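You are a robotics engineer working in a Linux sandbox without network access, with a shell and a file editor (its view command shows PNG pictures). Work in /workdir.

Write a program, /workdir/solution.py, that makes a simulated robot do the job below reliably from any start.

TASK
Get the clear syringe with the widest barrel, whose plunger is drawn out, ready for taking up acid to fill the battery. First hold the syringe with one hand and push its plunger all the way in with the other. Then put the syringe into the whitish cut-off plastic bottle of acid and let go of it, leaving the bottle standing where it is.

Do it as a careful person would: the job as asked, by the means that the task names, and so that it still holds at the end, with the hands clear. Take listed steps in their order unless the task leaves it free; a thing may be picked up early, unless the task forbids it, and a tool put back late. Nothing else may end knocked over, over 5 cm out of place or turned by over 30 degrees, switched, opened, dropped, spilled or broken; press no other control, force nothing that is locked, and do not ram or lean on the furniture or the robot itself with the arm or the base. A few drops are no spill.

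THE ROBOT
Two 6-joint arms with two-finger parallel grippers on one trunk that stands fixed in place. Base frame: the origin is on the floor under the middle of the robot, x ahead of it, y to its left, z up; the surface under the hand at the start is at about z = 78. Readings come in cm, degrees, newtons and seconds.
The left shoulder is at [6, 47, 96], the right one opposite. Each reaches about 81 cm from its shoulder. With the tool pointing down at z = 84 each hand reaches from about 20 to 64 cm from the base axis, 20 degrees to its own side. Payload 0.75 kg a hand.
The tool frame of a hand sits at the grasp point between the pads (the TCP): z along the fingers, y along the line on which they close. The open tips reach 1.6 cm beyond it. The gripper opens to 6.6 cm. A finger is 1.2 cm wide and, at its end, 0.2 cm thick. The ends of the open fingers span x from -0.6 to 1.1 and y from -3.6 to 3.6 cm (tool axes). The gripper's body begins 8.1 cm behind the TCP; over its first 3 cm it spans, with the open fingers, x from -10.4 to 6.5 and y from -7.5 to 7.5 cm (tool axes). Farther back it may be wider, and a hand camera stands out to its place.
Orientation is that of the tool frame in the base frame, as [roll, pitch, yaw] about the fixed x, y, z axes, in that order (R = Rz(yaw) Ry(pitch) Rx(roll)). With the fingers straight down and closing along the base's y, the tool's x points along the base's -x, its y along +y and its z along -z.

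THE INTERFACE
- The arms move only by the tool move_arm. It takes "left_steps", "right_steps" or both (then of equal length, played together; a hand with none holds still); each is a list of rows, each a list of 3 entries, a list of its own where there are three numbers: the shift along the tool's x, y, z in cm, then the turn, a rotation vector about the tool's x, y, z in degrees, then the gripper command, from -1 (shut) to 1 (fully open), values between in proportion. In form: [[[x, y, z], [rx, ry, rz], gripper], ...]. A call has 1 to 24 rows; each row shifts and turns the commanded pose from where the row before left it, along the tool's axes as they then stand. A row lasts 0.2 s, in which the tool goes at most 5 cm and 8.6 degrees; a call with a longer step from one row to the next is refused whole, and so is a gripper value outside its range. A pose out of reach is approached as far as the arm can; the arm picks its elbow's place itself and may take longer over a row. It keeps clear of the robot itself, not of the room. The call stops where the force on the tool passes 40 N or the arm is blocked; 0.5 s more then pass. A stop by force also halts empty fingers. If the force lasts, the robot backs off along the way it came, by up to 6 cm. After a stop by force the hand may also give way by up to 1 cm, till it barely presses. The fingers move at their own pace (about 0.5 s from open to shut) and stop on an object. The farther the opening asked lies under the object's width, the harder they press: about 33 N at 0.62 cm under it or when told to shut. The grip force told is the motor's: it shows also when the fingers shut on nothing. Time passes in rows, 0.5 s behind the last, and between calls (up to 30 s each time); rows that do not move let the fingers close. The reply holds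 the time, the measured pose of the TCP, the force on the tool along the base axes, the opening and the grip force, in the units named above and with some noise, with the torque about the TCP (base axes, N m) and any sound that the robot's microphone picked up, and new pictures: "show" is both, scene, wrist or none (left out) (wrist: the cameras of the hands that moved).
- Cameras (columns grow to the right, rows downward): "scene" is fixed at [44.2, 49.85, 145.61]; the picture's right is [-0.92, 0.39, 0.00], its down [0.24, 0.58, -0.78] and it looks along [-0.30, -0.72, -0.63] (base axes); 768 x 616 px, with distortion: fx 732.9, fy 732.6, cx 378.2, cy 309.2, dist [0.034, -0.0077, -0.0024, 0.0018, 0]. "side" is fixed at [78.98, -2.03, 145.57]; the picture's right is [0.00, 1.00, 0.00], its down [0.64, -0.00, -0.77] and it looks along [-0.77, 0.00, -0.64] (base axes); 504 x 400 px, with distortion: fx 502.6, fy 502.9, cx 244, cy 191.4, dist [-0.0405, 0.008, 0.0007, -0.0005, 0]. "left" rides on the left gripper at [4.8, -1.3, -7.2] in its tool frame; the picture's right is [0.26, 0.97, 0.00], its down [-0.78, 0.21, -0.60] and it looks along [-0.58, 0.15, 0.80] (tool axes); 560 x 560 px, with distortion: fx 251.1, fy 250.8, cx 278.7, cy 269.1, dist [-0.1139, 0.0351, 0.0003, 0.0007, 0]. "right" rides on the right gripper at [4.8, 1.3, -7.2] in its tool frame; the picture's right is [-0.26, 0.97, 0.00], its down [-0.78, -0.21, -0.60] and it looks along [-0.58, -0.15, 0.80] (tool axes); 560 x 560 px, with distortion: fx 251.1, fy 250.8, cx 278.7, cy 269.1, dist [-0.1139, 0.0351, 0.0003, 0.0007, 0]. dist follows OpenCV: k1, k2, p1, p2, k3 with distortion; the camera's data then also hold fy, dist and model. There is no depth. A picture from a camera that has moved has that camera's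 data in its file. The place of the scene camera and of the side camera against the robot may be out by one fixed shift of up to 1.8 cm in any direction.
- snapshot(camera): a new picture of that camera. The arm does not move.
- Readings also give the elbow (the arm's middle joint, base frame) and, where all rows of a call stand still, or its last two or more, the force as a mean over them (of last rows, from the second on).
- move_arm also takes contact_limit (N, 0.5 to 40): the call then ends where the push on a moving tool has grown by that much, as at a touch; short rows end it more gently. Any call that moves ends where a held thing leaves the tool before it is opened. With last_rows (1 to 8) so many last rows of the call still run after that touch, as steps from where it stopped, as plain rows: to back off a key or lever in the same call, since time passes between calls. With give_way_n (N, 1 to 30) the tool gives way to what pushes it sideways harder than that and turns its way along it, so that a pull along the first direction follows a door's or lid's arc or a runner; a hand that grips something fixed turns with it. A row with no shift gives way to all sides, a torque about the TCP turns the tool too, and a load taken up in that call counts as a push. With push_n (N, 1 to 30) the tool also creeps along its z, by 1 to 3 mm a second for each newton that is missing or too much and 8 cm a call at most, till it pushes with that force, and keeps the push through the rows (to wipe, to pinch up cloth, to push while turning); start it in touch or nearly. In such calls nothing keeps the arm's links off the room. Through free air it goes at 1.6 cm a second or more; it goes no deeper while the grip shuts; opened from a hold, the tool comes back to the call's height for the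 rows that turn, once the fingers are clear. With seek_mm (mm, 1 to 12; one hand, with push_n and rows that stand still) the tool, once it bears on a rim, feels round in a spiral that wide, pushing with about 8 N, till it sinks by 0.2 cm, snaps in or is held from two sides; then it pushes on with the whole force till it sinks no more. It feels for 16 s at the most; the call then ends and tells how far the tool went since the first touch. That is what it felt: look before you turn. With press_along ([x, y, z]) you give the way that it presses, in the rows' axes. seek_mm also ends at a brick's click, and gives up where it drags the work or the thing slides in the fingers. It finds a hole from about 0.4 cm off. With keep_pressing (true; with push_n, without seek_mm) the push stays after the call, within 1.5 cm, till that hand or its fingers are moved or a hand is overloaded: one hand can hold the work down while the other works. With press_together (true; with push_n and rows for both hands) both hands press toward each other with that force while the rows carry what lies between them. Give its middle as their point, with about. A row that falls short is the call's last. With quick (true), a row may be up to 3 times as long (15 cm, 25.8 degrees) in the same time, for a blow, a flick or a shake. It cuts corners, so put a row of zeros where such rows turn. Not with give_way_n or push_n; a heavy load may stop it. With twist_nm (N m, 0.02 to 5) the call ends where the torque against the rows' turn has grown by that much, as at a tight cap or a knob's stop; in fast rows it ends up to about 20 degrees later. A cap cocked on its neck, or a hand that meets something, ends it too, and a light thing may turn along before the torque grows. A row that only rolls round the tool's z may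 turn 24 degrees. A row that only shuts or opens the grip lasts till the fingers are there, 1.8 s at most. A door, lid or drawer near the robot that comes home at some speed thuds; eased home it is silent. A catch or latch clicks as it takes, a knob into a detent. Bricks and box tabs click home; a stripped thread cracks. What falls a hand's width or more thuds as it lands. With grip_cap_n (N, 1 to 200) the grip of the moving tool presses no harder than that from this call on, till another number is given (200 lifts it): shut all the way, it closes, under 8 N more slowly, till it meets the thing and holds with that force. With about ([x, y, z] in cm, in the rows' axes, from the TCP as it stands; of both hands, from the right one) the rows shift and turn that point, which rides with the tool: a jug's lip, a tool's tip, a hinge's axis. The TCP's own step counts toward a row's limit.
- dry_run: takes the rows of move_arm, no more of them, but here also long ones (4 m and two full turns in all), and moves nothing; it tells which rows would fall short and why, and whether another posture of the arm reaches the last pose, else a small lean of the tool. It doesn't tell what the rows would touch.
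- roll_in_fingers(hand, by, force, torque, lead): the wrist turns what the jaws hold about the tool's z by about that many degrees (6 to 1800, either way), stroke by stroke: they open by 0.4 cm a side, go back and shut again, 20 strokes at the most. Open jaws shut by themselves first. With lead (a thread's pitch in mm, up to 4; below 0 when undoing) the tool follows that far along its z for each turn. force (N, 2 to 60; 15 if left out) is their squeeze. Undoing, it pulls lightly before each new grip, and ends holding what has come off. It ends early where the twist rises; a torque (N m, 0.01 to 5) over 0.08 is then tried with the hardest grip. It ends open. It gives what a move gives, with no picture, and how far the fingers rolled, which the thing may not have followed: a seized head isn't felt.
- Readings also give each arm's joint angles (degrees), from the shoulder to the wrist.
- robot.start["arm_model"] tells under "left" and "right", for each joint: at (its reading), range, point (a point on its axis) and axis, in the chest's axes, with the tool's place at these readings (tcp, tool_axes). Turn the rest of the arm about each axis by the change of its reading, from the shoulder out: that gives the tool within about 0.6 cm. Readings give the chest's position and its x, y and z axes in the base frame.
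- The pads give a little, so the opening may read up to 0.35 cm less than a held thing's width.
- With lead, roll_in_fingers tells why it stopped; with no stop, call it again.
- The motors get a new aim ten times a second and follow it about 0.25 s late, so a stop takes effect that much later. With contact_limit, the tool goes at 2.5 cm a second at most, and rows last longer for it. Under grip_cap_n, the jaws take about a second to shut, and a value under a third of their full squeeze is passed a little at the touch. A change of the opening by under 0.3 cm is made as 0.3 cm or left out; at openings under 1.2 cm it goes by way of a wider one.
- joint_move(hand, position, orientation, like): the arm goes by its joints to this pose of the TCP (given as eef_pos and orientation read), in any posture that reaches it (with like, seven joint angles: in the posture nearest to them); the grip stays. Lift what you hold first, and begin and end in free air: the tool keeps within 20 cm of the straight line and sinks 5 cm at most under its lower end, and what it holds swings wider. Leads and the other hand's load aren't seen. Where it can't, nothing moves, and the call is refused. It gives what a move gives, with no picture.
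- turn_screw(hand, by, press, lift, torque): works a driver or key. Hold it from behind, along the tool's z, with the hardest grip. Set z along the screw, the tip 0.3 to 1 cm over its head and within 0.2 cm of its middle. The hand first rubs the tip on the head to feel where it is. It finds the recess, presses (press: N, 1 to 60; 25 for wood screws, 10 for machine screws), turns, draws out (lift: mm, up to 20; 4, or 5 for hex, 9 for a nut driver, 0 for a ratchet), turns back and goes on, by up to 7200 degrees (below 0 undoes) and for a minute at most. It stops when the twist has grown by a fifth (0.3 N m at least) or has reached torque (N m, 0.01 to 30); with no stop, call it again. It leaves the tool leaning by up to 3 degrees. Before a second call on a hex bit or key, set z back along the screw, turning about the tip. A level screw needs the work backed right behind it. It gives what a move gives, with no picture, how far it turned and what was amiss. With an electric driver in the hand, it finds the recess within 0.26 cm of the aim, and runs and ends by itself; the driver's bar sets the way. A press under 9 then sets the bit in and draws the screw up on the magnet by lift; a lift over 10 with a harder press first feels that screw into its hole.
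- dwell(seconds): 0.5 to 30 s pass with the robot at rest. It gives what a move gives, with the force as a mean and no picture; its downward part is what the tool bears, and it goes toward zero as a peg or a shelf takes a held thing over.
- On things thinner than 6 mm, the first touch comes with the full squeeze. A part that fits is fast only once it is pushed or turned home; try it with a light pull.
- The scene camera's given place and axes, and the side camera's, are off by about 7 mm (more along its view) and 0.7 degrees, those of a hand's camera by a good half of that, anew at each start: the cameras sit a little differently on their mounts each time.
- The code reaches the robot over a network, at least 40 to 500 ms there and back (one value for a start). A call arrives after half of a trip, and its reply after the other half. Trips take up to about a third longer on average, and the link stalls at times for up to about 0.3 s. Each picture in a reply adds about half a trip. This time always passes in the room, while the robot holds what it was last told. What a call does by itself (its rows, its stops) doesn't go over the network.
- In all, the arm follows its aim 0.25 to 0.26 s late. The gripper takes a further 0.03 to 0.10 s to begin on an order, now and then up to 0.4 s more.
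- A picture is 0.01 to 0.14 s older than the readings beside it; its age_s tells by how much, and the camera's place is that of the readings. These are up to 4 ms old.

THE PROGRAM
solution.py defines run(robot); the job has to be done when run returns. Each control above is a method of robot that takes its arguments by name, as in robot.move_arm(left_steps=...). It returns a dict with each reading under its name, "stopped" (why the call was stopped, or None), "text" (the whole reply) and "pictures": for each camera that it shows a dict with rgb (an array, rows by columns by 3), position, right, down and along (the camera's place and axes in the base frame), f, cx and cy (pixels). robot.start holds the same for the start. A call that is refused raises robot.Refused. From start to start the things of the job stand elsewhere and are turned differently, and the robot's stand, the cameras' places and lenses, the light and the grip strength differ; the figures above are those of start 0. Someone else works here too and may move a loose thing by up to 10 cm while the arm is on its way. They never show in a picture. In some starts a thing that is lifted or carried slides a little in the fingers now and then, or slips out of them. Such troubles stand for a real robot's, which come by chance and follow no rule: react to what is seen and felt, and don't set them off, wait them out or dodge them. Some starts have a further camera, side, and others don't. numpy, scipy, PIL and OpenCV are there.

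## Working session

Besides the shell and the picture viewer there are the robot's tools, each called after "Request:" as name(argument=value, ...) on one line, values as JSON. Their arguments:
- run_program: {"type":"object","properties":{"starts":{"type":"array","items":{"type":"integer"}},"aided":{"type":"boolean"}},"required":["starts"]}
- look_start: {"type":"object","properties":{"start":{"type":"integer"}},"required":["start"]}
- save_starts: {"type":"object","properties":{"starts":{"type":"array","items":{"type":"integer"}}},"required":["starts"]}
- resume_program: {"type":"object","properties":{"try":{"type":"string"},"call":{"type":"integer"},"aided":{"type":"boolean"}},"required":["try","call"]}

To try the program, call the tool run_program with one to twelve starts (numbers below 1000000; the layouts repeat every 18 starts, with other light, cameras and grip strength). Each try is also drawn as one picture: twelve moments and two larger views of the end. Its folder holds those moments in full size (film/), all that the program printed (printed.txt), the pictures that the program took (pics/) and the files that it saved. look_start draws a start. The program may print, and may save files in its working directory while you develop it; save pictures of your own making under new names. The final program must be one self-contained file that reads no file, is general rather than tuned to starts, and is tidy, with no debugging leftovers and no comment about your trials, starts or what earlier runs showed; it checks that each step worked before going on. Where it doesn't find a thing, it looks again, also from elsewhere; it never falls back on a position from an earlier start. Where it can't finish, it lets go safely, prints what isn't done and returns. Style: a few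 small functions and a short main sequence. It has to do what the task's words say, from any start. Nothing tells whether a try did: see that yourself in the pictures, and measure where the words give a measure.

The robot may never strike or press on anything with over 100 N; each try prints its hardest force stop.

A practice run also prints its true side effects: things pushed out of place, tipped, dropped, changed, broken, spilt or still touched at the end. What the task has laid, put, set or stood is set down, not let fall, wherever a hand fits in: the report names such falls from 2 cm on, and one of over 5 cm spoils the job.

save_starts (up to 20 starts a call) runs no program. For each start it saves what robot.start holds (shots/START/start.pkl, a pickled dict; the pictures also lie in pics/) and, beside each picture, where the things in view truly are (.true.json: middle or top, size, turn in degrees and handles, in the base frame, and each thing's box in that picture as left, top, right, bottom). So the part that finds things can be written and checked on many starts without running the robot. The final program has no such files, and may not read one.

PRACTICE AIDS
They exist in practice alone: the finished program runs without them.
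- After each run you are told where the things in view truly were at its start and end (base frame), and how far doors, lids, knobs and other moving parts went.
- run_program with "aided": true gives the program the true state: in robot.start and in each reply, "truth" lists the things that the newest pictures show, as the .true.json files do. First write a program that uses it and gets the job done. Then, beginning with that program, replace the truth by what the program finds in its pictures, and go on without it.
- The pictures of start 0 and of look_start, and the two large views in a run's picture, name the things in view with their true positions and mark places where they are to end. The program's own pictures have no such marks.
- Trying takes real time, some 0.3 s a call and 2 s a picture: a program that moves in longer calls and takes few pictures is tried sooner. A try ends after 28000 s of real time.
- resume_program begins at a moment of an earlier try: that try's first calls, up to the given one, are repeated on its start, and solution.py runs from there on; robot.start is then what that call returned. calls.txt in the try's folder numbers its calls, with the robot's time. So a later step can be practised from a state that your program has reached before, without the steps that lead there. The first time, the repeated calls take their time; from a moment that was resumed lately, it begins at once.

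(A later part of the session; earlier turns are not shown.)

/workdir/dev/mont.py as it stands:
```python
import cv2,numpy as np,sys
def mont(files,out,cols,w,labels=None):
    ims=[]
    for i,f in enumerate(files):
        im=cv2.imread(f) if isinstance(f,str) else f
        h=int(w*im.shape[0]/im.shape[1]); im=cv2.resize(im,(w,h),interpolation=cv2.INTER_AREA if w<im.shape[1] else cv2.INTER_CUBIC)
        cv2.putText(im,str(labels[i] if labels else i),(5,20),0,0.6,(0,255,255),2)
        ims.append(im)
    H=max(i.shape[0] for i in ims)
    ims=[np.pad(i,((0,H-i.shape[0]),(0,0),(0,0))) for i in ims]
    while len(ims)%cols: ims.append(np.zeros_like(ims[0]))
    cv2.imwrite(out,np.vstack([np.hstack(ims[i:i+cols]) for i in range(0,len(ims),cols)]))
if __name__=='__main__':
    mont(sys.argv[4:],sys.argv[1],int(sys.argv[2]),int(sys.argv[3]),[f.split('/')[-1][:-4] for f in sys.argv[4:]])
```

```bash
cd /workdir && cat dev/hook.py dev/wrap.py dev/build.sh dev/sum.sh dev/fits.py; ls runs
```

```text
_pp=push_plunger
def push_plunger(h,*a):
    def before(): plunger_gap(h)
    before(); return _pp(h,*a)
_sv=survey
def survey(arms):
    b=_sv(arms)
    def empty(): in_bottle(arms[1],b.bottle); arms[1].park()
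    if arms[0].robot.n<25: arms[1].grip(2.4); empty()
    return b


# ======== development logging
import pickle as _pk, inspect as _in, time as _tm, traceback as _tb
np.set_printoptions(precision=2, suppress=True, linewidth=250)
_T=[]; _FITS=[]; _ARMS=[]
def _where():
    return '>'.join(f.function for f in _in.stack(0)[::-1] if not f.function.startswith(('_','<')) and f.function not in ('run','play','go','best','call','main','fit_pose','cheapest') and f.filename==_where.__code__.co_filename)
def _log(*a): _T.append(' '.join(str(x) for x in a))
def _truth(r):
    T={t['name']:t for t in r.get('truth') or []}; o=''
    if 'wide syringe' in T: o+=f" SYR {T['wide syringe']['centre']}"
    if 'wide syringe plunger' in T: o+=f" ax {T['wide syringe plunger'].get('axis')} now {T['wide syringe plunger'].get('now')}"
    if 'cut-off plastic bottle' in T: o+=f" BOT {T['cut-off plastic bottle']['centre']} {T['cut-off plastic bottle']['yaw']}"
    return o
class _Robot:
    def __init__(s,r): s._r=r; s.start=r.start; s.Refused=r.Refused; s.n=0
    def snapshot(s,camera):
        r=s._r.snapshot(camera=camera); s.n+=1; _log(s.n,'   pic',camera,_truth(r)); return r
    def __getattr__(s,name):
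        def call(**k):
            r=getattr(s._r,name)(**k); s.n+=1; o=f"{s.n} t{r['time_s']} {_where()}"
            for a in _ARMS:
                old=a.pose; keep=a.readings; a.readings=dict(keep,**r); p=a.pose; w=a.width; a.readings=keep
                if a.name+'_steps' in k:
                    o+=f" {a.name[0].upper()} {p.p} lag {p.p-a.aim.p} z {p.z} Fz {r[a.name+'_contact_force'][2]} w {w} q {np.round(np.delete(r[a.name+'_joint angles'],2)).astype(int)}"
                elif np.linalg.norm(old.p-p.p)>0.05: o+=f" ({a.name[0]} moved {p.p-old.p})"
            extra=[l for l in r['text'].split('\n') if any(w in l.lower() for w in ('sound','heard','short','reach','clear of'))]
            _log(o,r['stopped'] or '',*extra); return r
        return call
_init=Arm.__init__
def _init2(s,*a): _init(s,*a); _ARMS.append(s)
Arm.__init__=_init2
_nudge=Arm.nudge
def _nudge2(s,goal,*a,**k):
    _nudge(s,goal,*a,**k); _T[-1]+=f" GAP {(goal.p-s.pose.p)@goal.R}"
Arm.nudge=_nudge2
_fit=fit
def fit(view,shape,spread,solid=True,**k):
    q,sc=_fit(view,shape,spread,solid,**k)
    parts=[view.project(p)[0] for p in shape(q[None])]; W,N=outline(parts,solid); px=(W@np.vstack(parts))[1:]
    w=_where()
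    if _FITS and _FITS[-1]['view'] is view and _FITS[-1]['where']==w:
        if sc>_FITS[-1]['score']: _FITS[-1].update(score=sc,px=px)
    else: _FITS.append(dict(view=view,where=w,score=sc,px=px))
    return q,sc
_fp=fit_pose
def fit_pose(view,parts,guess,spread):
    r=_fp(view,parts,guess,spread)
    if r[0]>=_FITS[-1]['score']: _FITS[-1].update(guess=tuple(guess),pose=tuple(r[1]))
    return r
def _show(x):
    if isinstance(x,Pose): return f"<{x.p} z{x.z} x{x.R[:,0]}>"
    if isinstance(x,Arm): return x.name
    if isinstance(x,tuple): return '('+' '.join(map(_show,x))+')'
    return f'{x:.2f}' if isinstance(x,float) else str(x)
def _spy(name):
    f=globals()[name]
    def _g(*a,**k):
        t=_tm.process_time(); r=f(*a,**k)
        _log('      =',name,_show(r),f'[fit {len(_FITS)-1}] {_tm.process_time()-t:.1f}s',_show(a[0].held) if name=='check_held' else '', f"score {_FITS[-1]['score']:.2f}" if _FITS else '', a[0].camera_error if name=='calibrate' else ''); return r
    globals()[name]=_g
for _n in 'calibrate clear survey find check_held plan_grasp plan_presenting plan_laying choose_hands line_up in_bottle plunger_gap sight_bottle bottle_moved'.split():
    if _n in globals(): _spy(_n)
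_print=print
def print(*a): _log('PRINT',*a); _print(*a)
_run=run
def run(robot):
    try: _log('start',_truth(robot.start)); _run(_Robot(robot))
    except Exception: print(_tb.format_exc()[-200:])
    finally:
        open('trace.txt','w').write('\n'.join(_T)+'\n')
        _pk.dump([dict(f,view=None,place=f['view'].place,camera=dict(f['view'].camera,rgb=cv2.imencode('.png',np.uint8(f['view'].camera['rgb']))[1])) for f in _FITS],open('fits.pkl','wb'))
cd /workdir; cat src/a_vision.py src/b_arm.py src/c_steps.py > dev/sol.py
if [ "$1" = final ]; then cp dev/sol.py solution.py; else cat dev/sol.py $@ dev/wrap.py > solution.py; fi
python3 -c "import solution"; rm -rf __pycache__
for d in runs/$1*; do echo "== $d"; grep -E 'PRINT|= (plunger_gap|in_bottle)|ound|stopp' $d/trace.txt | sed -E 's/^ *= //' | cut -c1-200 | tr '\n' '|'; echo; done
import sys,pickle,cv2,numpy as np,glob,re; sys.path.insert(0,'dev')
from mont import mont
# usage: fits.py cols width RUNGLOB:regex_or_indices ...
ims=[];lab=[]
for a in sys.argv[3:]:
    g,sel=a.split(':',1)
    for d in sorted(glob.glob('runs/'+g)):
        F=pickle.load(open(d+'/fits.pkl','rb'))
        idx=[int(i)%len(F) for i in sel.split(',')] if re.fullmatch(r'[-\d,]+',sel) else [i for i,f in enumerate(F) if re.search(sel,f['where'])]
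        for i in idx:
            f=F[i]; im=cv2.imdecode(f['camera']['rgb'],1)[...,::-1].copy()
            for q in f['px']: cv2.circle(im,tuple(np.round(np.clip(q,-99,9999)).astype(int).tolist()),1,(0,0,255),-1)
            ims.append(im); lab.append(f"{d.split('start')[1]}:{i} {f['where'].split('>')[-3][:10]} {f['score']:.2f}")
mont(ims,'dev/a.png',int(sys.argv[1]),int(sys.argv[2]),lab)
002_start4
003_start4
004_start4
005_start16
005_start2
005_start4
005_start7
007_start0
007_start1
007_start3
007_start4
008_start0
008_start1
008_start2
008_start3
008_start5
008_start6
009_start10
009_start11
009_start12
009_start15
009_start16
009_start7
009_start8
009_start9
010_start1006
010_start2022
010_start26
010_start3039
010_start4044
010_start49
010_start50
010_start53
```

```bash
cd /workdir && sh dev/sum.sh 010; for s in 3039 4044; do echo == $s; grep -nE 'push_plunger|PRINT|plunger_gap' runs/010_start$s/trace.txt | sed -E 's/ q \[[^]]*\]//; s/ z \[[^]]*\]//; s/prepare>//' | cut -c1-200 | head -32; done
```

```text
== runs/010_start1006
in_bottle True [fit 5] 2.1s  score 0.47 |plunger_gap 1.16 [fit 11] 0.6s  score 0.48 |plunger_gap 0.10 [fit 14] 0.6s  score 0.71 |in_bottle True [fit 22] 2.1s  score 0.66 |
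== runs/010_start2022
in_bottle True [fit 5] 2.1s  score 0.39 |plunger_gap 3.27 [fit 11] 0.6s  score 0.31 |plunger_gap 0.07 [fit 14] 0.5s  score 0.52 |in_bottle True [fit 22] 2.1s  score 0.71 |
== runs/010_start26
in_bottle True [fit 5] 2.1s  score 0.37 |plunger_gap 0.08 [fit 11] 0.6s  score 0.28 |plunger_gap 0.13 [fit 14] 0.6s  score 0.54 |in_bottle True [fit 22] 2.2s  score 0.70 |
== runs/010_start3039
in_bottle True [fit 5] 2.1s  score 0.43 |plunger_gap 0.00 [fit 11] 0.5s  score 0.21 |plunger_gap 3.00 [fit 14] 0.5s  score 0.16 |PRINT Trouble: the plunger is not all the way in.|plunger_gap 0.00 [fit 22] 0.5s  score 0.33 |plunger_gap 0.13 [fit 25] 0.5s  score 0.43 |in_bottle True [fit 33] 2.0s  score 0.78 |
== runs/010_start4044
in_bottle True [fit 5] 2.2s  score 0.40 |plunger_gap 0.02 [fit 11] 0.5s  score 0.20 |plunger_gap 0.30 [fit 14] 0.5s  score 0.29 |PRINT Trouble: the plunger is not all the way in.|plunger_gap 0.11 [fit 22] 0.5s  score 0.48 |plunger_gap 0.00 [fit 25] 0.5s  score 0.47 |in_bottle True [fit 33] 1.8s  score 0.75 |
== runs/010_start49
in_bottle True [fit 5] 2.1s  score 0.50 |plunger_gap 0.69 [fit 11] 0.6s  score 0.32 |plunger_gap 0.13 [fit 14] 0.5s  score 0.48 |in_bottle True [fit 22] 2.1s  score 0.77 |
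== runs/010_start50
in_bottle True [fit 5] 2.1s  score 0.41 |plunger_gap 0.67 [fit 11] 0.5s  score 0.32 |plunger_gap 0.10 [fit 14] 0.5s  score 0.61 |in_bottle True [fit 22] 2.2s  score 0.58 |
== runs/010_start53
in_bottle True [fit 5] 2.2s  score 0.33 |plunger_gap 3.19 [fit 11] 0.5s  score 0.26 |plunger_gap 0.11 [fit 14] 0.6s  score 0.57 |in_bottle True [fit 22] 2.2s  score 0.69 |
== 3039
72:51 t71.2 push_plunger>before>plunger_gap>view L [ 43.2  -10.3   96.86] lag [ 0.33 -0.02  0.54] Fz 5.2 w 1.2 
74:      = plunger_gap 0.00 [fit 11] 0.5s  score 0.21 
75:53 t73.1 push_plunger>push_plunger>line_up R [ 41.6  -11.24 109.13] lag [ 0.13  0.04 -0.47] Fz 12.8 w 3.96 
76:54 t73.9 push_plunger>push_plunger>line_up>view R [ 41.6  -11.23 109.11] lag [ 0.13  0.05 -0.49] Fz 12.4 w 3.96 
79:56 t75.7 push_plunger>push_plunger>line_up R [ 41.06 -12.08 107.14] lag [ 0.03 -0.05  0.39] Fz -9.2 w 3.96 
80:57 t76.5 push_plunger>push_plunger>line_up>view R [ 41.05 -12.08 107.14] lag [ 0.02 -0.05  0.39] Fz -5.5 w 3.96 
84:59 t78.1 push_plunger>push_plunger>grip R [ 41.04 -12.07 107.14] lag [ 0.01 -0.03  0.39] Fz -8.7 w 0.0 
85:60 t80.3 push_plunger>push_plunger>ease>nudge R [ 41.76 -11.58 105.72] lag [-0.21 -0.12  0.55] Fz -3.0 w 0.0  GAP [-2.79  2.29  1.32]
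86:61 t82.2 push_plunger>push_plunger>ease>nudge R [ 42.47 -11.04 104.26] lag [-0.29 -0.14  0.29] Fz -11.5 w 0.0  GAP [-2.02  1.67 -0.08]
87:62 t83.8 push_plunger>push_plunger>nudge (l moved [ 0.09  0.05 -0.17]) R [ 43.08 -10.56 103.66] lag [-0.26 -0.11  0.52] Fz -9.5 w 0.0  GAP [-1.37  1.18  4.41]
88:63 t85.2 push_plunger>push_plunger>nudge (l moved [ 0.4   0.29 -0.43]) R [ 43.62 -10.17 103.21] lag [-0.29 -0.17  0.86] Fz -5.7 w 0.0  GAP [-0.92  0.83  4.16]
89:64 t86.4 push_plunger>push_plunger>nudge (l moved [ 0.31  0.24 -0.44]) R [ 44.16  -9.48 102.72] lag [-0.37  0.04  1.16] Fz 2.9 w 0.0  GAP [-0.82  0.41  4.13]
90:65 t87.6 push_plunger>push_plunger>nudge (l moved [ 0.25  0.15 -0.14]) R [ 44.6   -8.94 102.3 ] lag [-0.6   0.23  1.51] Fz 9.7 w 0.0  GAP [-0.74  0.09  4.19]
91:66 t88.8 push_plunger>push_plunger>nudge (l moved [ 0.25  0.14 -0.08]) R [ 45.    -8.54 101.39] lag [-0.81  0.49  1.34] Fz 9.1 w 0.0  GAP [-0.59 -0.2   3.45]
92:67 t89.7 push_plunger>push_plunger>nudge (l moved [-1.2  -0.75  0.03]) R [ 46.22  -8.96 100.04] lag [-0.06  0.13  0.72] Fz 7.1 w 0.0  GAP [0.39 0.35 2.21]
93:68 t90.9 push_plunger>push_plunger>nudge (l moved [-1.02 -0.54 -0.18]) R [45.68 -9.72 97.95] lag [ 0.59 -0.27 -0.74] Fz 9.6 w 0.0  GAP [1.22 0.22 0.09]
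94:69 t92.2 push_plunger>push_plunger>nudge (l moved [-0.9  -0.44 -0.13]) R [ 44.55 -10.29  97.77] lag [ 1.11 -0.49 -0.27] Fz 12.8 w 0.0  GAP [1.16 0.17 0.04]
95:70 t93.6 push_plunger>push_plunger>nudge (l moved [-1.   -0.45 -0.2 ]) R [ 43.55 -10.85  97.62] lag [ 1.6  -0.78  0.26] Fz 13.8 w 0.0  GAP [ 1.1   0.23 -0.03]
96:71 t95.2 push_plunger>push_plunger>withdraw (l moved [2.44 1.3  0.42]) R [ 43.01 -10.86 101.18] lag [-0.13 -0.05 -0.42] Fz -9.5 w 0.0 
97:72 t95.9 push_plunger>push_plunger>plunger_gap>view L [ 42.82 -10.31  95.55] lag [-0.05 -0.04 -0.78] Fz -0.3 w 1.2 
99:      = plunger_gap 3.00 [fit 14] 0.5s  score 0.16 
100:PRINT Trouble: the plunger is not all the way in.
162:120 t184.8 push_plunger>before>plunger_gap>view L [ 43.11 -10.44  93.35] lag [ 0.22 -0.06  0.28] Fz 4.5 w 1.2 (r moved [0.08 0.1  0.03]) 
164:      = plunger_gap 0.00 [fit 22] 0.5s  score 0.33 
165:122 t187.0 push_plunger>push_plunger>line_up R [ 41.61 -11.32 105.44] lag [ 0.1  -0.14  0.06] Fz 8.6 w 4.01 
166:123 t187.7 push_plunger>push_plunger>line_up>view R [ 41.59 -11.32 105.39] lag [ 0.08 -0.14  0.01] Fz 8.8 w 4.01 
169:125 t189.1 push_plunger>push_plunger>line_up R [ 42.85 -11.07 103.49] lag [-0.16  0.    0.23] Fz -10.8 w 4.01 
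170:126 t189.9 push_plunger>push_plunger>line_up>view R [ 42.86 -11.06 103.49] lag [-0.15  0.01  0.23] Fz -11.5 w 4.01 
174:128 t191.5 push_plunger>push_plunger>grip R [ 42.89 -11.1  103.49] lag [-0.12 -0.03  0.23] Fz 1.7 w 0.0 
175:129 t192.6 push_plunger>push_plunger>ease>nudge R [ 43.36 -10.89 102.79] lag [0.   0.03 0.72] Fz 8.0 w 0.0  GAP [ 0.11 -0.07  1.69]
176:130 t193.8 push_plunger>push_plunger>ease>nudge R [ 43.44 -10.92 101.69] lag [ 0.08 -0.03  0.62] Fz 7.4 w 0.0  GAP [0.09 0.05 0.59]
177:131 t194.7 push_plunger>push_plunger>ease>nudge R [ 43.43 -10.89 101.2 ] lag [ 0.08 -0.08  0.73] Fz 6.2 w 0.0  GAP [0.03 0.06 0.11]
== 4044
74:53 t92.5 push_plunger>before>plunger_gap>view L [ 32.14 -15.89  97.08] lag [ 0.14 -0.14  1.07] Fz 5.7 w 1.18 
76:      = plunger_gap 0.02 [fit 11] 0.5s  score 0.20 
77:55 t95.3 push_plunger>push_plunger>line_up R [ 32.3  -14.8  109.45] lag [ 0.27  0.23 -0.79] Fz 10.4 w 4.07 
78:56 t96.4 push_plunger>push_plunger>line_up>view R [ 32.29 -14.81 109.44] lag [ 0.26  0.22 -0.8 ] Fz 10.9 w 4.07 
81:58 t98.8 push_plunger>push_plunger>line_up R [ 34.84 -13.91 108.98] lag [-0.13  0.11  0.19] Fz -13.2 w 4.07 
82:59 t99.9 push_plunger>push_plunger>line_up>view R [ 34.85 -13.9  108.98] lag [-0.12  0.12  0.19] Fz -13.3 w 4.07 
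86:61 t102.2 push_plunger>push_plunger>grip R [ 34.89 -13.93 108.94] lag [-0.09  0.1   0.15] Fz -13.0 w 0.0 
87:62 t103.8 push_plunger>push_plunger>ease>nudge R [ 34.99 -13.88 107.19] lag [ 0.07  0.27 -0.52] Fz 10.3 w 0.0  GAP [-0.21  0.24  0.43]
88:63 t104.9 push_plunger>push_plunger>ease>nudge R [ 34.92 -13.97 106.47] lag [ 0.17  0.42 -0.84] Fz 6.6 w 0.0  GAP [-0.18  0.23 -0.3 ]
89:64 t106.2 push_plunger>push_plunger>nudge (l moved [-0.15 -0.05 -0.49]) R [ 34.83 -14.14 105.97] lag [ 0.13  0.35 -0.65] Fz 11.0 w 0.0  GAP [-0.1   0.12  4.16]
90:65 t107.5 push_plunger>push_plunger>nudge (l moved [-0.1  -0.02 -0.39]) R [ 34.77 -14.24 105.57] lag [ 0.12  0.32 -0.36] Fz 11.0 w 0.0  GAP [-0.14  0.12  4.25]
91:66 t108.8 push_plunger>push_plunger>nudge (l moved [-0.09  0.03 -0.38]) R [ 34.71 -14.28 105.08] lag [ 0.11  0.34 -0.15] Fz 13.6 w 0.0  GAP [-0.18  0.16  4.15]
92:67 t110.0 push_plunger>push_plunger>nudge (l moved [-0.05 -0.01 -0.04]) R [ 34.63 -14.41 104.45] lag [ 0.08  0.29 -0.09] Fz 13.2 w 0.0  GAP [-0.19  0.08  3.89]
93:68 t111.3 push_plunger>push_plunger>nudge R [ 34.6  -14.46 103.77] lag [ 0.09  0.3  -0.07] Fz 12.0 w 0.0  GAP [-0.24  0.1   3.25]
94:69 t112.7 push_plunger>push_plunger>nudge R [ 34.54 -14.54 103.1 ] lag [ 0.1   0.29 -0.05] Fz 12.0 w 0.0  GAP [-0.23  0.1   2.6 ]
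95:70 t113.9 push_plunger>push_plunger>nudge R [ 34.48 -14.55 102.36] lag [ 0.09  0.35 -0.09] Fz 11.0 w 0.0  GAP [-0.23  0.17  1.87]
96:71 t115.2 push_plunger>push_plunger>nudge R [ 34.4  -14.59 101.68] lag [ 0.08  0.38 -0.08] Fz 11.6 w 0.0  GAP [-0.2   0.18  1.18]
97:72 t116.5 push_plunger>push_plunger>nudge (l moved [-0.1   0.01 -0.34]) R [ 34.31 -14.65 101.28] lag [0.05 0.4  0.21] Fz 13.7 w 0.0  GAP [-0.15  0.17  0.79]
98:73 t117.8 push_plunger>push_plunger>nudge (l moved [-0.06 -0.   -0.44]) R [ 34.25 -14.7  100.84] lag [0.05 0.43 0.47] Fz 15.3 w 0.0  GAP [-0.19  0.17  0.68]
99:74 t119.6 push_plunger>push_plunger>withdraw (l moved [0.23 0.07 0.1 ]) R [ 34.51 -14.38 104.91] lag [ 0.04 -0.12  0.1 ] Fz -9.4 w 0.0 
100:75 t120.8 push_plunger>push_plunger>plunger_gap>view L [ 31.77 -15.9   95.05] lag [-0.23 -0.15 -0.96] Fz -0.8 w 1.18 
102:      = plunger_gap 0.30 [fit 14] 0.5s  score 0.29 
103:PRINT Trouble: the plunger is not all the way in.
167:125 t234.5 push_plunger>before>plunger_gap>view L [ 32.04 -16.06  94.27] lag [ 0.1  -0.18  1.03] Fz 6.2 w 1.18 (r moved [ 0.03  0.05 -0.  ]) 
169:      = plunger_gap 0.11 [fit 22] 0.5s  score 0.48 
170:127 t238.1 push_plunger>push_plunger>line_up R [ 33.05 -13.97 100.94] lag [ 1.01  1.13 -2.85] Fz 4.9 w 3.99 
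171:128 t239.2 push_plunger>push_plunger>line_up>view R [ 33.03 -13.98 100.91] lag [ 1.    1.12 -2.88] Fz 5.7 w 3.99 
174:130 t241.5 push_plunger>push_plunger>line_up R [ 35.21 -13.45  99.79] lag [ 0.77  1.04 -2.17] Fz -7.3 w 3.99 
175:131 t242.6 push_plunger>push_plunger>line_up>view R [ 35.22 -13.44  99.76] lag [ 0.78  1.05 -2.2 ] Fz -6.1 w 3.99 
179:133 t244.9 push_plunger>push_plunger>grip R [ 35.29 -13.45  99.75] lag [ 0.86  1.04 -2.21] Fz -6.7 w 0.0 
180:134 t246.5 push_plunger>push_plunger>nudge (l moved [-0.37 -0.1  -0.55]) R [ 34.69 -13.94  98.46] lag [ 0.94  1.43 -2.92] Fz 6.0 w 0.0  GAP [-0.47  0.83  0.29]
181:135 t248.0 push_plunger>push_plunger>nudge (l moved [-0.49 -0.13 -0.43]) R [ 34.22 -14.42  98.12] lag [ 0.97  1.6  -2.64] Fz 7.9 w 0.0  GAP [-0.31  0.48  0.46]
```

```bash
cd /workdir && python3 dev/fits.py 4 400 '010_start3039:plunger_gap' '010_start4044:plunger_gap'
```

```text
(no output)
```

View /workdir/dev/a.png

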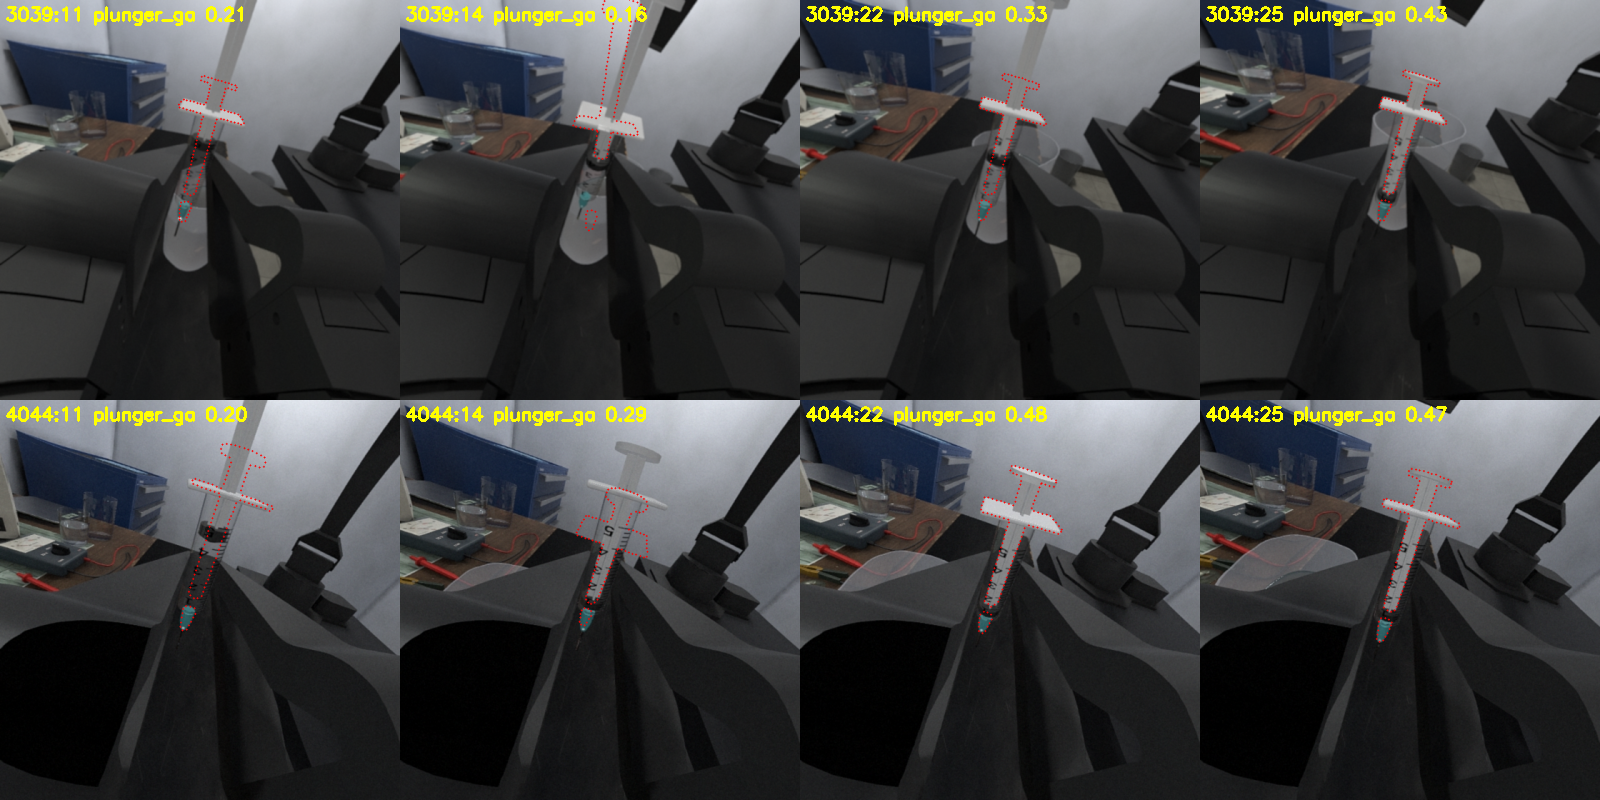

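```bash
cd /workdir && python3 dev/fits.py 4 400 '010_start3039:10,12,13,23' '010_start4044:10,12,13,23'; sed -n '55,84p' runs/010_start3039/trace.txt | cut -c1-220; echo; sed -n '58,86p' runs/010_start4044/trace.txt | cut -c1-220;  sed -n '160,180p' runs/010_start4044/trace.txt | cut -c1-220
```

```text
36 t48.1 prepare>pick_up>touch_down>ease>nudge L [39.77  9.88 78.69] lag [ 0.13 -0.2   0.59] z [ 0.   -0.02 -1.  ] Fz 5.1 w 3.0 q [47 40 79  1 60  0]  GAP [ 0.02 -0.01  0.  ]
37 t48.9 prepare>pick_up>touch_down>nudge L [39.82  9.96 78.43] lag [ 0.19 -0.13  0.63] z [ 0.   -0.02 -1.  ] Fz 6.6 w 3.0 q [47 41 79  1 60  0]  GAP [-0.   -0.1   0.94]
38 t49.6 prepare>pick_up>touch_down>nudge L [39.81  9.92 78.06] lag [ 0.23 -0.11  0.56] z [ 0.   -0.02 -1.  ] Fz 4.9 w 3.0 q [47 41 79  1 59  0]  GAP [ 0.01 -0.06  0.57]
39 t50.4 prepare>pick_up>touch_down>nudge L [39.78  9.92 77.99] lag [ 0.24 -0.09  0.79] z [ 0.   -0.02 -1.  ] Fz 7.1 w 3.02 q [47 41 79  1 59  0]  GAP [-0.   -0.05  0.5 ]
40 t51.1 prepare>pick_up>touch_down>nudge L [39.79  9.92 77.99] lag [ 0.27 -0.07  1.09] z [ 0.   -0.02 -1.  ] Fz 10.1 w 3.0 q [47 41 79  1 59  0]  GAP [ 0.   -0.05  0.5 ]
41 t51.9 prepare>pick_up>touch_down L [39.68  9.98 78.  ] lag [ 0.16 -0.01  0.01] z [-0.   -0.02 -1.  ] Fz 1.7 w 3.0 q [47 41 79  1 59  0] 
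42 t53.3 prepare>pick_up>grip L [39.63 10.01 78.  ] lag [0.1  0.01 0.01] z [-0.01 -0.02 -1.  ] Fz 0.6 w 1.2 q [47 41 79  1 59  0] 
43 t54.8 prepare>pick_up>withdraw L [39.16 10.45 80.7 ] lag [-0.5   0.37 -1.8 ] z [-0.04  0.01 -1.  ] Fz -9.0 w 1.2 q [47 39 78  1 66  0] 
44 t55.6 prepare>pick_up>check_held>view L [39.16 10.45 80.71] lag [-0.5   0.37 -1.79] z [-0.04  0.01 -1.  ] Fz -8.8 w 1.2 q [47 39 78  1 66  0] 
45    pic left 
      = check_held None [fit 10] 0.2s <[ 2.69  0.07 -0.33] z[0.99 0.01 0.1 ] x[ 0.01 -1.    0.06]> score 0.51 
      = plan_presenting (<[ 42.87 -10.27  96.33] z[ 0.   -1.   -0.02] x[-0.11 -0.02  0.99]> -1) [fit 10] 0.7s  score 0.51 
46 t59.2 prepare>present>travel L [ 39.63  10.15 106.4 ] lag [-0.03  0.07  0.1 ] z [-0.01 -0.02 -1.  ] Fz -13.9 w 1.2 q [ 47  34  35   1 110   0] 
47 t64.2 prepare>present>travel L [ 43.02 -10.06 106.35] lag [0.16 0.21 0.05] z [ 0.01 -1.   -0.03] Fz 1.0 w 1.2 q [ 44  37  72 105  48  59] 
48 t65.6 prepare>present>travel L [ 43.21 -10.29  96.96] lag [ 0.34 -0.02  0.64] z [ 0.01 -1.   -0.02] Fz 4.9 w 1.2 q [ 44  46  75 115  52  44] 
49 t66.9 prepare>present>grip (l moved [-0.01 -0.01 -0.09]) R [ 28.21 -41.98 109.64] lag [ 0.22 -0.   -0.37] z [-0.01  0.01 -1.  ] Fz 4.9 w 3.96 q [ 12 -23 103   1 100  12] 
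50 t70.4 prepare>present>travel R [ 40.5  -12.42 113.75] lag [-0.13 -0.33  0.43] z [ 0.13  0.13 -0.98] Fz -17.8 w 3.96 q [ 45  28  32   0 110  48] 
51 t71.2 prepare>push_plunger>before>plunger_gap>view L [ 43.2  -10.3   96.86] lag [ 0.33 -0.02  0.54] z [ 0.01 -1.   -0.02] Fz 5.2 w 1.2 q [ 44  46  75 115  52  44] 
52    pic left 
      = plunger_gap 0.00 [fit 11] 0.5s  score 0.21 
53 t73.1 prepare>push_plunger>push_plunger>line_up R [ 41.6  -11.24 109.13] lag [ 0.13  0.04 -0.47] z [ 0.12  0.12 -0.99] Fz 12.8 w 3.96 q [ 45  27  43   0 100  48] 
54 t73.9 prepare>push_plunger>push_plunger>line_up>view R [ 41.6  -11.23 109.11] lag [ 0.13  0.05 -0.49] z [ 0.12  0.12 -0.99] Fz 12.4 w 3.96 q [ 45  27  43   0 100  48] 
55    pic right 
      = clear (0.73 <[43.88 -9.85 99.55] z[-0.01  0.08  1.  ] x[0.99 0.11 0.  ]> 3.53) [fit 12] 0.0s  score 0.73 
56 t75.7 prepare>push_plunger>push_plunger>line_up R [ 41.06 -12.08 107.14] lag [ 0.03 -0.05  0.39] z [ 0.01 -0.07 -1.  ] Fz -9.2 w 3.96 q [ 46  39  25  -3 118  38] 
57 t76.5 prepare>push_plunger>push_plunger>line_up>view R [ 41.05 -12.08 107.14] lag [ 0.02 -0.05  0.39] z [ 0.01 -0.07 -1.  ] Fz -5.5 w 3.96 q [ 46  39  25  -4 118  38] 
58    pic right 
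      = clear (0.61 <[44.29 -9.66 99.14] z[0.02 0.08 1.  ] x[ 1.    0.05 -0.03]> 3.53) [fit 13] 0.0s  score 0.61 
      = line_up <[ 2.12 -1.35 -0.67] z[ 0.99 -0.14 -0.1 ] x[-0.14 -0.99 -0.05]> [fit 13] 0.4s  score 0.61 
59 t78.1 prepare>push_plunger>push_plunger>grip R [ 41.04 -12.07 107.14] lag [ 0.01 -0.03  0.39] z [ 0.01 -0.07 -1.  ] Fz -8.7 w 0.0 q [ 46  39  25  -4 118  38] 

39 t64.4 prepare>pick_up>touch_down>nudge L [25.37  2.02 78.19] lag [ 0.07 -0.47  0.93] z [-0.02  0.   -1.  ] Fz 5.5 w 3.0 q [ 66  39  83   1  59 140]  GAP [ 0.02 -0.09  0.33]
40 t65.5 prepare>pick_up>touch_down>nudge L [25.46  2.04 77.85] lag [ 0.1  -0.41  0.89] z [-0.02  0.   -1.  ] Fz 6.2 w 3.0 q [ 66  39  83   1  58 140]  GAP [ 0.06 -0.01 -0.01]
41 t66.7 prepare>pick_up>touch_down>nudge L [25.5   1.99 77.84] lag [ 0.14 -0.42  1.18] z [-0.01 -0.   -1.  ] Fz 9.5 w 2.96 q [ 66  39  83   1  58 140]  GAP [ 0.02  0.04 -0.02]
42 t67.8 prepare>pick_up>touch_down L [25.47  2.01 77.84] lag [ 0.11 -0.4  -0.  ] z [-0.01  0.   -1.  ] Fz -0.1 w 3.04 q [ 66  39  83   1  58 139] 
43 t69.5 prepare>pick_up>grip L [25.39  2.23 77.84] lag [ 0.04 -0.18 -0.  ] z [-0.02  0.01 -1.  ] Fz -0.6 w 1.18 q [ 66  39  83   1  59 140] 
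44 t71.4 prepare>pick_up>withdraw L [25.14  2.62 80.75] lag [-0.34  0.45 -1.58] z [-0.03  0.04 -1.  ] Fz -9.0 w 1.18 q [ 66  37  81   1  65 140] 
45 t72.4 prepare>pick_up>check_held>view L [25.14  2.63 80.75] lag [-0.34  0.45 -1.58] z [-0.03  0.04 -1.  ] Fz -9.3 w 1.18 q [ 66  37  81   1  65 140] 
46    pic left 
      = check_held None [fit 10] 0.2s <[ 3.    0.   -0.72] z[1.   0.   0.01] x[-0. -1.  0.]> score 0.37 
      = plan_presenting (<[ 32.   -15.75  96.01] z[ 0.   -1.    0.01] x[-0.    0.01  1.  ]> 1) [fit 10] 0.6s  score 0.37 
47 t76.7 prepare>present>travel L [ 25.29   2.2  106.78] lag [-0.18  0.02  0.48] z [-0.02  0.   -1.  ] Fz -14.2 w 1.18 q [ 66  30  41   1 109 140] 
48 t80.7 prepare>present>travel L [ 32.06 -15.48 106.59] lag [0.06 0.27 0.29] z [ 0. -1.  0.] Fz 1.2 w 1.18 q [ 58  32  82 123  39  50] 
49 t82.6 prepare>present>travel L [ 32.17 -15.88  97.11] lag [ 0.17 -0.13  1.11] z [ 0.   -1.    0.02] Fz 5.4 w 1.18 q [ 58  42  84 134  48  35] 
50 t84.3 prepare>present>grip R [ 28.21 -41.94 109.87] lag [ 0.23  0.04 -0.14] z [-0.    0.01 -1.  ] Fz 6.9 w 4.07 q [ 12 -23 103   0 101  12] 
51 t90.0 prepare>present>travel R [ 31.73 -17.23 113.95] lag [-0.3  -2.23 -0.11] z [ 0.01 -0.   -1.  ] Fz -13.4 w 4.07 q [  50   10   58   -1  111 -118] 
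52 t91.4 prepare>present>travel R [ 32.   -15.14 114.27] lag [-0.03 -0.14  0.21] z [ 0.01 -0.   -1.  ] Fz -14.0 w 4.07 q [  51   15   50   -1  114 -129] 
53 t92.5 prepare>push_plunger>before>plunger_gap>view L [ 32.14 -15.89  97.08] lag [ 0.14 -0.14  1.07] z [ 0.   -1.    0.02] Fz 5.7 w 1.18 q [ 58  42  84 134  48  35] 
54    pic left 
      = plunger_gap 0.02 [fit 11] 0.5s  score 0.20 
55 t95.3 prepare>push_plunger>push_plunger>line_up R [ 32.3  -14.8  109.45] lag [ 0.27  0.23 -0.79] z [-0.01 -0.03 -1.  ] Fz 10.4 w 4.07 q [  51   14   62   -1  105 -129] 
56 t96.4 prepare>push_plunger>push_plunger>line_up>view R [ 32.29 -14.81 109.44] lag [ 0.26  0.22 -0.8 ] z [-0.01 -0.03 -1.  ] Fz 10.9 w 4.07 q [  51   14   63   -1  105 -129] 
57    pic right 
      = clear (0.83 <[ 34.6  -14.77 101.66] z[0.05 0.1  0.99] x[ 1.    0.07 -0.06]> 3.47) [fit 12] 0.0s  score 0.83 
58 t98.8 prepare>push_plunger>push_plunger>line_up R [ 34.84 -13.91 108.98] lag [-0.13  0.11  0.19] z [-0.05 -0.1  -0.99] Fz -13.2 w 4.07 q [  50   24   48   -2  114 -135] 
59 t99.9 prepare>push_plunger>push_plunger>line_up>view R [ 34.85 -13.9  108.98] lag [-0.12  0.12  0.19] z [-0.05 -0.1  -0.99] Fz -13.3 w 4.07 q [  50   24   48   -2  114 -135] 
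60    pic right 
      = clear (0.84 <[ 34.52 -14.7  101.86] z[0.05 0.11 0.99] x[ 0.99  0.08 -0.06]> 3.47) [fit 13] 0.0s  score 0.84 
      = line_up <[ 4.78 -2.42 -1.1 ] z[ 0.99 -0.06 -0.09] x[-0.07 -0.99 -0.08]> [fit 13] 0.3s  score 0.84 
61 t102.2 prepare>push_plunger>push_plunger>grip R [ 34.89 -13.93 108.94] lag [-0.09  0.1   0.15] z [-0.05 -0.1  -0.99] Fz -13.0 w 0.0 q [  50   24   48   -2  114 -135] 
118 t212.6 prepare>present>travel L [ 28.92   1.69 104.62] lag [ 0.02 -0.48 -1.68] z [-0.03  0.04 -1.  ] Fz -8.3 w 1.18 q [  63   40   28    1  115 -116] 
119 t218.3 prepare>present>travel L [ 30.91  -9.89 104.89] lag [-1.03  5.99 -1.41] z [-0.02 -0.83 -0.56] Fz 3.2 w 1.18 q [57 23 76 46 41 24] 
120 t221.8 prepare>present>travel L [ 32.01 -15.68 106.71] lag [0.07 0.2  0.41] z [ 0.  -1.  -0.1] Fz 0.7 w 1.18 q [ 58  31  79 110  34  62] 
121 t223.8 prepare>present>travel L [ 32.04 -16.05  94.33] lag [ 0.1  -0.17  1.09] z [ 0.   -1.   -0.09] Fz 5.3 w 1.18 q [ 58  43  83 129  43  39] 
122 t226.5 prepare>present>grip (l moved [-0.   -0.   -0.05]) R [ 29.05 -40.98 107.45] lag [ 1.07  1.   -2.56] z [-0.01  0.   -1.  ] Fz 1.1 w 3.99 q [ 14 -22 106   0  96  14] 
123 t232.1 prepare>present>travel R [ 32.61 -16.28 108.64] lag [ 0.62 -1.26 -2.39] z [ 0.01 -0.   -1.  ] Fz -10.8 w 3.99 q [  50   10   70   -1  100 -118] 
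124 t233.4 prepare>present>travel R [ 32.89 -14.18 108.77] lag [ 0.9   0.84 -2.26] z [ 0.01 -0.   -1.  ] Fz -10.8 w 3.99 q [  51   14   64   -1  102 -129] 
125 t234.5 prepare>push_plunger>before>plunger_gap>view L [ 32.04 -16.06  94.27] lag [ 0.1  -0.18  1.03] z [-0.   -1.   -0.09] Fz 6.2 w 1.18 q [ 58  43  83 129  43  39] (r moved [ 0.03  0.05 -0.  ]) 
126    pic left 
      = plunger_gap 0.11 [fit 22] 0.5s  score 0.48 
127 t238.1 prepare>push_plunger>push_plunger>line_up R [ 33.05 -13.97 100.94] lag [ 1.01  1.13 -2.85] z [-0.   -0.02 -1.  ] Fz 4.9 w 3.99 q [  51   14   78   -1   89 -129] 
128 t239.2 prepare>push_plunger>push_plunger>line_up>view R [ 33.03 -13.98 100.91] lag [ 1.    1.12 -2.88] z [-0.   -0.02 -1.  ] Fz 5.7 w 3.99 q [  51   14   79   -1   89 -129] 
129    pic right 
      = clear (0.84 <[ 34.35 -14.88  98.21] z[0.02 0.1  0.99] x[ 1.    0.05 -0.03]> 0.07) [fit 23] 0.0s  score 0.84 
130 t241.5 prepare>push_plunger>push_plunger>line_up R [ 35.21 -13.45  99.79] lag [ 0.77  1.04 -2.17] z [-0.02 -0.09 -1.  ] Fz -7.3 w 3.99 q [  50   20   71   -3   93 -132] 
131 t242.6 prepare>push_plunger>push_plunger>line_up>view R [ 35.22 -13.44  99.76] lag [ 0.78  1.05 -2.2 ] z [-0.02 -0.09 -1.  ] Fz -6.1 w 3.99 q [  50   20   71   -3   93 -132] 
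132    pic right 
      = clear (0.71 <[ 34.25 -14.82  98.28] z[0.04 0.1  0.99] x[ 1.    0.05 -0.05]> 0.07) [fit 24] 0.0s  score 0.71 
      = line_up <[ 3.88 -2.22 -1.58] z[ 0.98 -0.04 -0.19] x[-0.05 -1.   -0.05]> [fit 24] 0.3s  score 0.71 
133 t244.9 prepare>push_plunger>push_plunger>grip R [ 35.29 -13.45  99.75] lag [ 0.86  1.04 -2.21] z [-0.02 -0.1  -1.  ] Fz -6.7 w 0.0 q [  50   21   71   -3   94 -132] 
134 t246.5 prepare>push_plunger>push_plunger>nudge (l moved [-0.37 -0.1  -0.55]) R [ 34.69 -13.94  98.46] lag [ 0.94  1.43 -2.92] z [-0.04 -0.11 -0.99] Fz 6.0 w 0.0 q [  50   20   74   -2   92 -133]  GAP [-0.47  0.83  0.
```

View /workdir/dev/a.png

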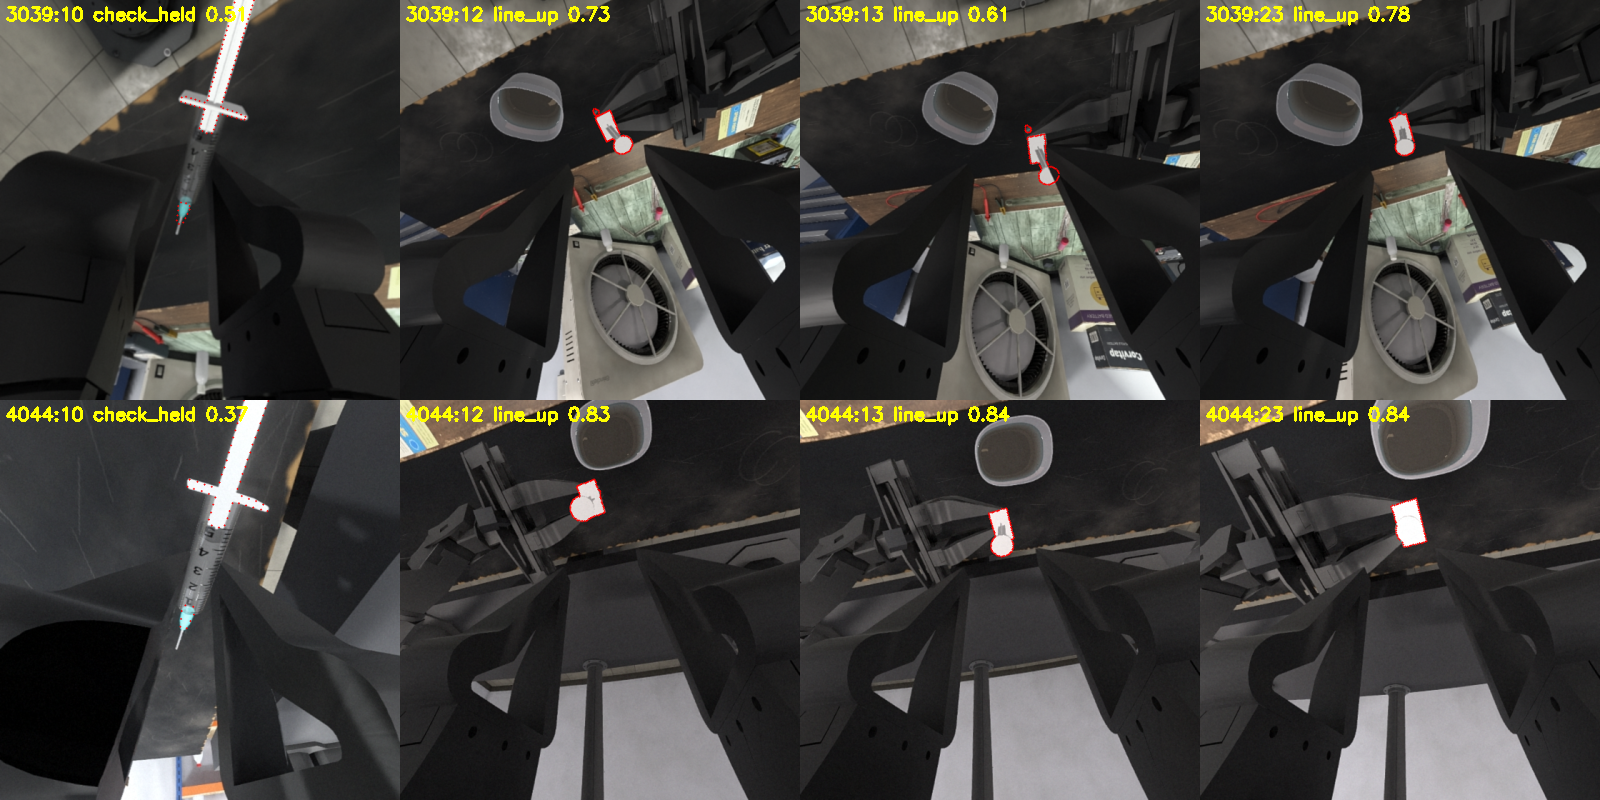

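```bash
cd /workdir && sed -n '99,125p' runs/010_start4044/trace.txt | cut -c1-230; sed -n '76,84p' runs/010_start4044/calls.txt | cut -c1-400; grep -n 'survey' runs/010_start3039/trace.txt | grep '=' | cut -c1-200
```

```text
74 t119.6 prepare>push_plunger>push_plunger>withdraw (l moved [0.23 0.07 0.1 ]) R [ 34.51 -14.38 104.91] lag [ 0.04 -0.12  0.1 ] z [-0.05 -0.11 -0.99] Fz -9.4 w 0.0 q [  50   20   62   -2  105 -135] 
75 t120.8 prepare>push_plunger>push_plunger>plunger_gap>view L [ 31.77 -15.9   95.05] lag [-0.23 -0.15 -0.96] z [-0.   -1.   -0.01] Fz -0.8 w 1.18 q [ 58  44  84 134  48  35] 
76    pic left 
      = plunger_gap 0.30 [fit 14] 0.5s  score 0.29 
PRINT Trouble: the plunger is not all the way in.
77 t124.3 back_off>grip R [ 34.42 -14.47 104.96] lag [-0.05 -0.21  0.15] z [-0.05 -0.11 -0.99] Fz -7.6 w 2.39 q [  50   20   62   -2  105 -135] 
78 t127.1 back_off>withdraw R [ 34.54 -14.02 112.45] lag [ 1.05  1.05 -2.43] z [-0.05 -0.11 -0.99] Fz -5.4 w 2.39 q [  50   29   32   -2  126 -136]  right hand out of reach, approached as far as the arm can: row 9 (row 9: joint 5 
79 t132.8 survey>survey>park>travel R [ 29.61 -37.88 107.98] lag [ 1.63  4.1  -2.03] z [-0.01 -0.01 -1.  ] Fz 7.3 w 2.39 q [ 21 -19 102   0  97  -3] 
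80 t134.3 survey>survey>park>travel R [ 29.05 -40.88 107.42] lag [ 1.07  1.1  -2.59] z [-0.01  0.01 -1.  ] Fz 7.7 w 2.39 q [ 14 -22 106   0  96  14] 
81    pic scene 
82    pic side 
      = find <[ 40.2  -17.75  78.53] z[0. 0. 1.] x[-0.01 -1.    0.  ]> [fit 16] 2.4s  score 0.84 
      = survey (20.00 <[ 40.2  -17.75  78.53] z[0. 0. 1.] x[-0.01 -1.    0.  ]>) [fit 16] 2.4s  score 0.84 
      = plan_laying (0.10 <[29.   -0.   78.04] z[ 0.  0. -1.] x[1. 0. 0.]>) [fit 16] 0.3s  score 0.84 
83 t140.0 prepare>lay_down>travel L [ 31.84 -16.02 103.71] lag [-0.16 -0.27 -2.59] z [-0.01 -1.   -0.02] Fz -8.7 w 1.18 q [ 58  35  81 123  40  50] 
84 t145.7 prepare>lay_down>travel L [ 30.1   -5.6  106.83] lag [ 1.86 -7.15  0.53] z [ 0.   -0.51 -0.86] Fz -10.8 w 1.18 q [ 60  26  54  16  73 -24] 
85 t149.4 prepare>lay_down>travel L [ 28.35   1.5  106.85] lag [ 0.1  -0.05  0.55] z [ 0.   -0.01 -1.  ] Fz -5.8 w 1.18 q [  64   37   30    0  113 -115] 
86 t152.3 prepare>lay_down>travel L [29.24 -0.25 83.02] lag [ 0.24 -0.25  0.98] z [ 0.01 -0.01 -1.  ] Fz 5.3 w 1.18 q [  64   41   69    0   69 -116] 
87 t155.6 prepare>lay_down L [29.25 -0.4  78.33] lag [ 0.25 -0.4   0.99] z [ 0.01 -0.01 -1.  ] Fz 5.0 w 1.18 q [  64   45   71    0   63 -116] 
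88 t157.2 prepare>lay_down>grip L [29.23 -0.41 78.28] lag [ 0.23 -0.41  0.94] z [ 0.01 -0.01 -1.  ] Fz 4.7 w 2.96 q [  64   45   71    0   63 -116] 
89 t159.4 prepare>lay_down>withdraw L [28.96  0.14 81.43] lag [-0.23  0.49 -1.85] z [-0.01  0.02 -1.  ] Fz -9.0 w 2.96 q [  64   43   69    0   70 -116] 
90 t162.3 prepare>lay_down>park>travel L [ 28.48   0.87 104.87] lag [ 0.06 -0.37 -1.43] z [-0.    0.01 -1.  ] Fz -9.4 w 2.96 q [  64   39   30    0  112 -116] 
91 t168.0 prepare>lay_down>park>travel L [ 28.42  34.87 109.16] lag [ 0.44 -7.15 -0.85] z [-0.   -0.01 -1.  ] Fz 6.6 w 2.96 q [ 28 -19 100   1  98 -11] 
92 t170.0 prepare>lay_down>park>travel L [ 28.42  41.89 109.74] lag [ 0.44 -0.13 -0.27] z [-0.01 -0.02 -1.  ] Fz 6.4 w 2.96 q [ 12 -23 103   1 101  11] 
93    pic scene 
94    pic side 
      = find <[32.85 -0.01 78.75] z[ 1.   0.1 -0. ] x[-0.1  1.   0. ]> [fit 18] 2.0s  score 0.85 
76 121.1 s snapshot
77 124.3 s move_arm
78 127.1 s move_arm
79 132.8 s move_arm
80 134.3 s move_arm
81 134.8 s snapshot
82 135.3 s snapshot
83 140.0 s move_arm
84 145.7 s move_arm
32:      = survey (34.50 <[ 41.92 -17.36  78.55] z[0. 0. 1.] x[0.59 0.8  0.  ]>) [fit 5] 5.0s  score 0.43 
107:      = survey (34.50 <[ 41.92 -17.36  78.55] z[0. 0. 1.] x[0.59 0.81 0.  ]>) [fit 16] 2.4s  score 0.82 
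```

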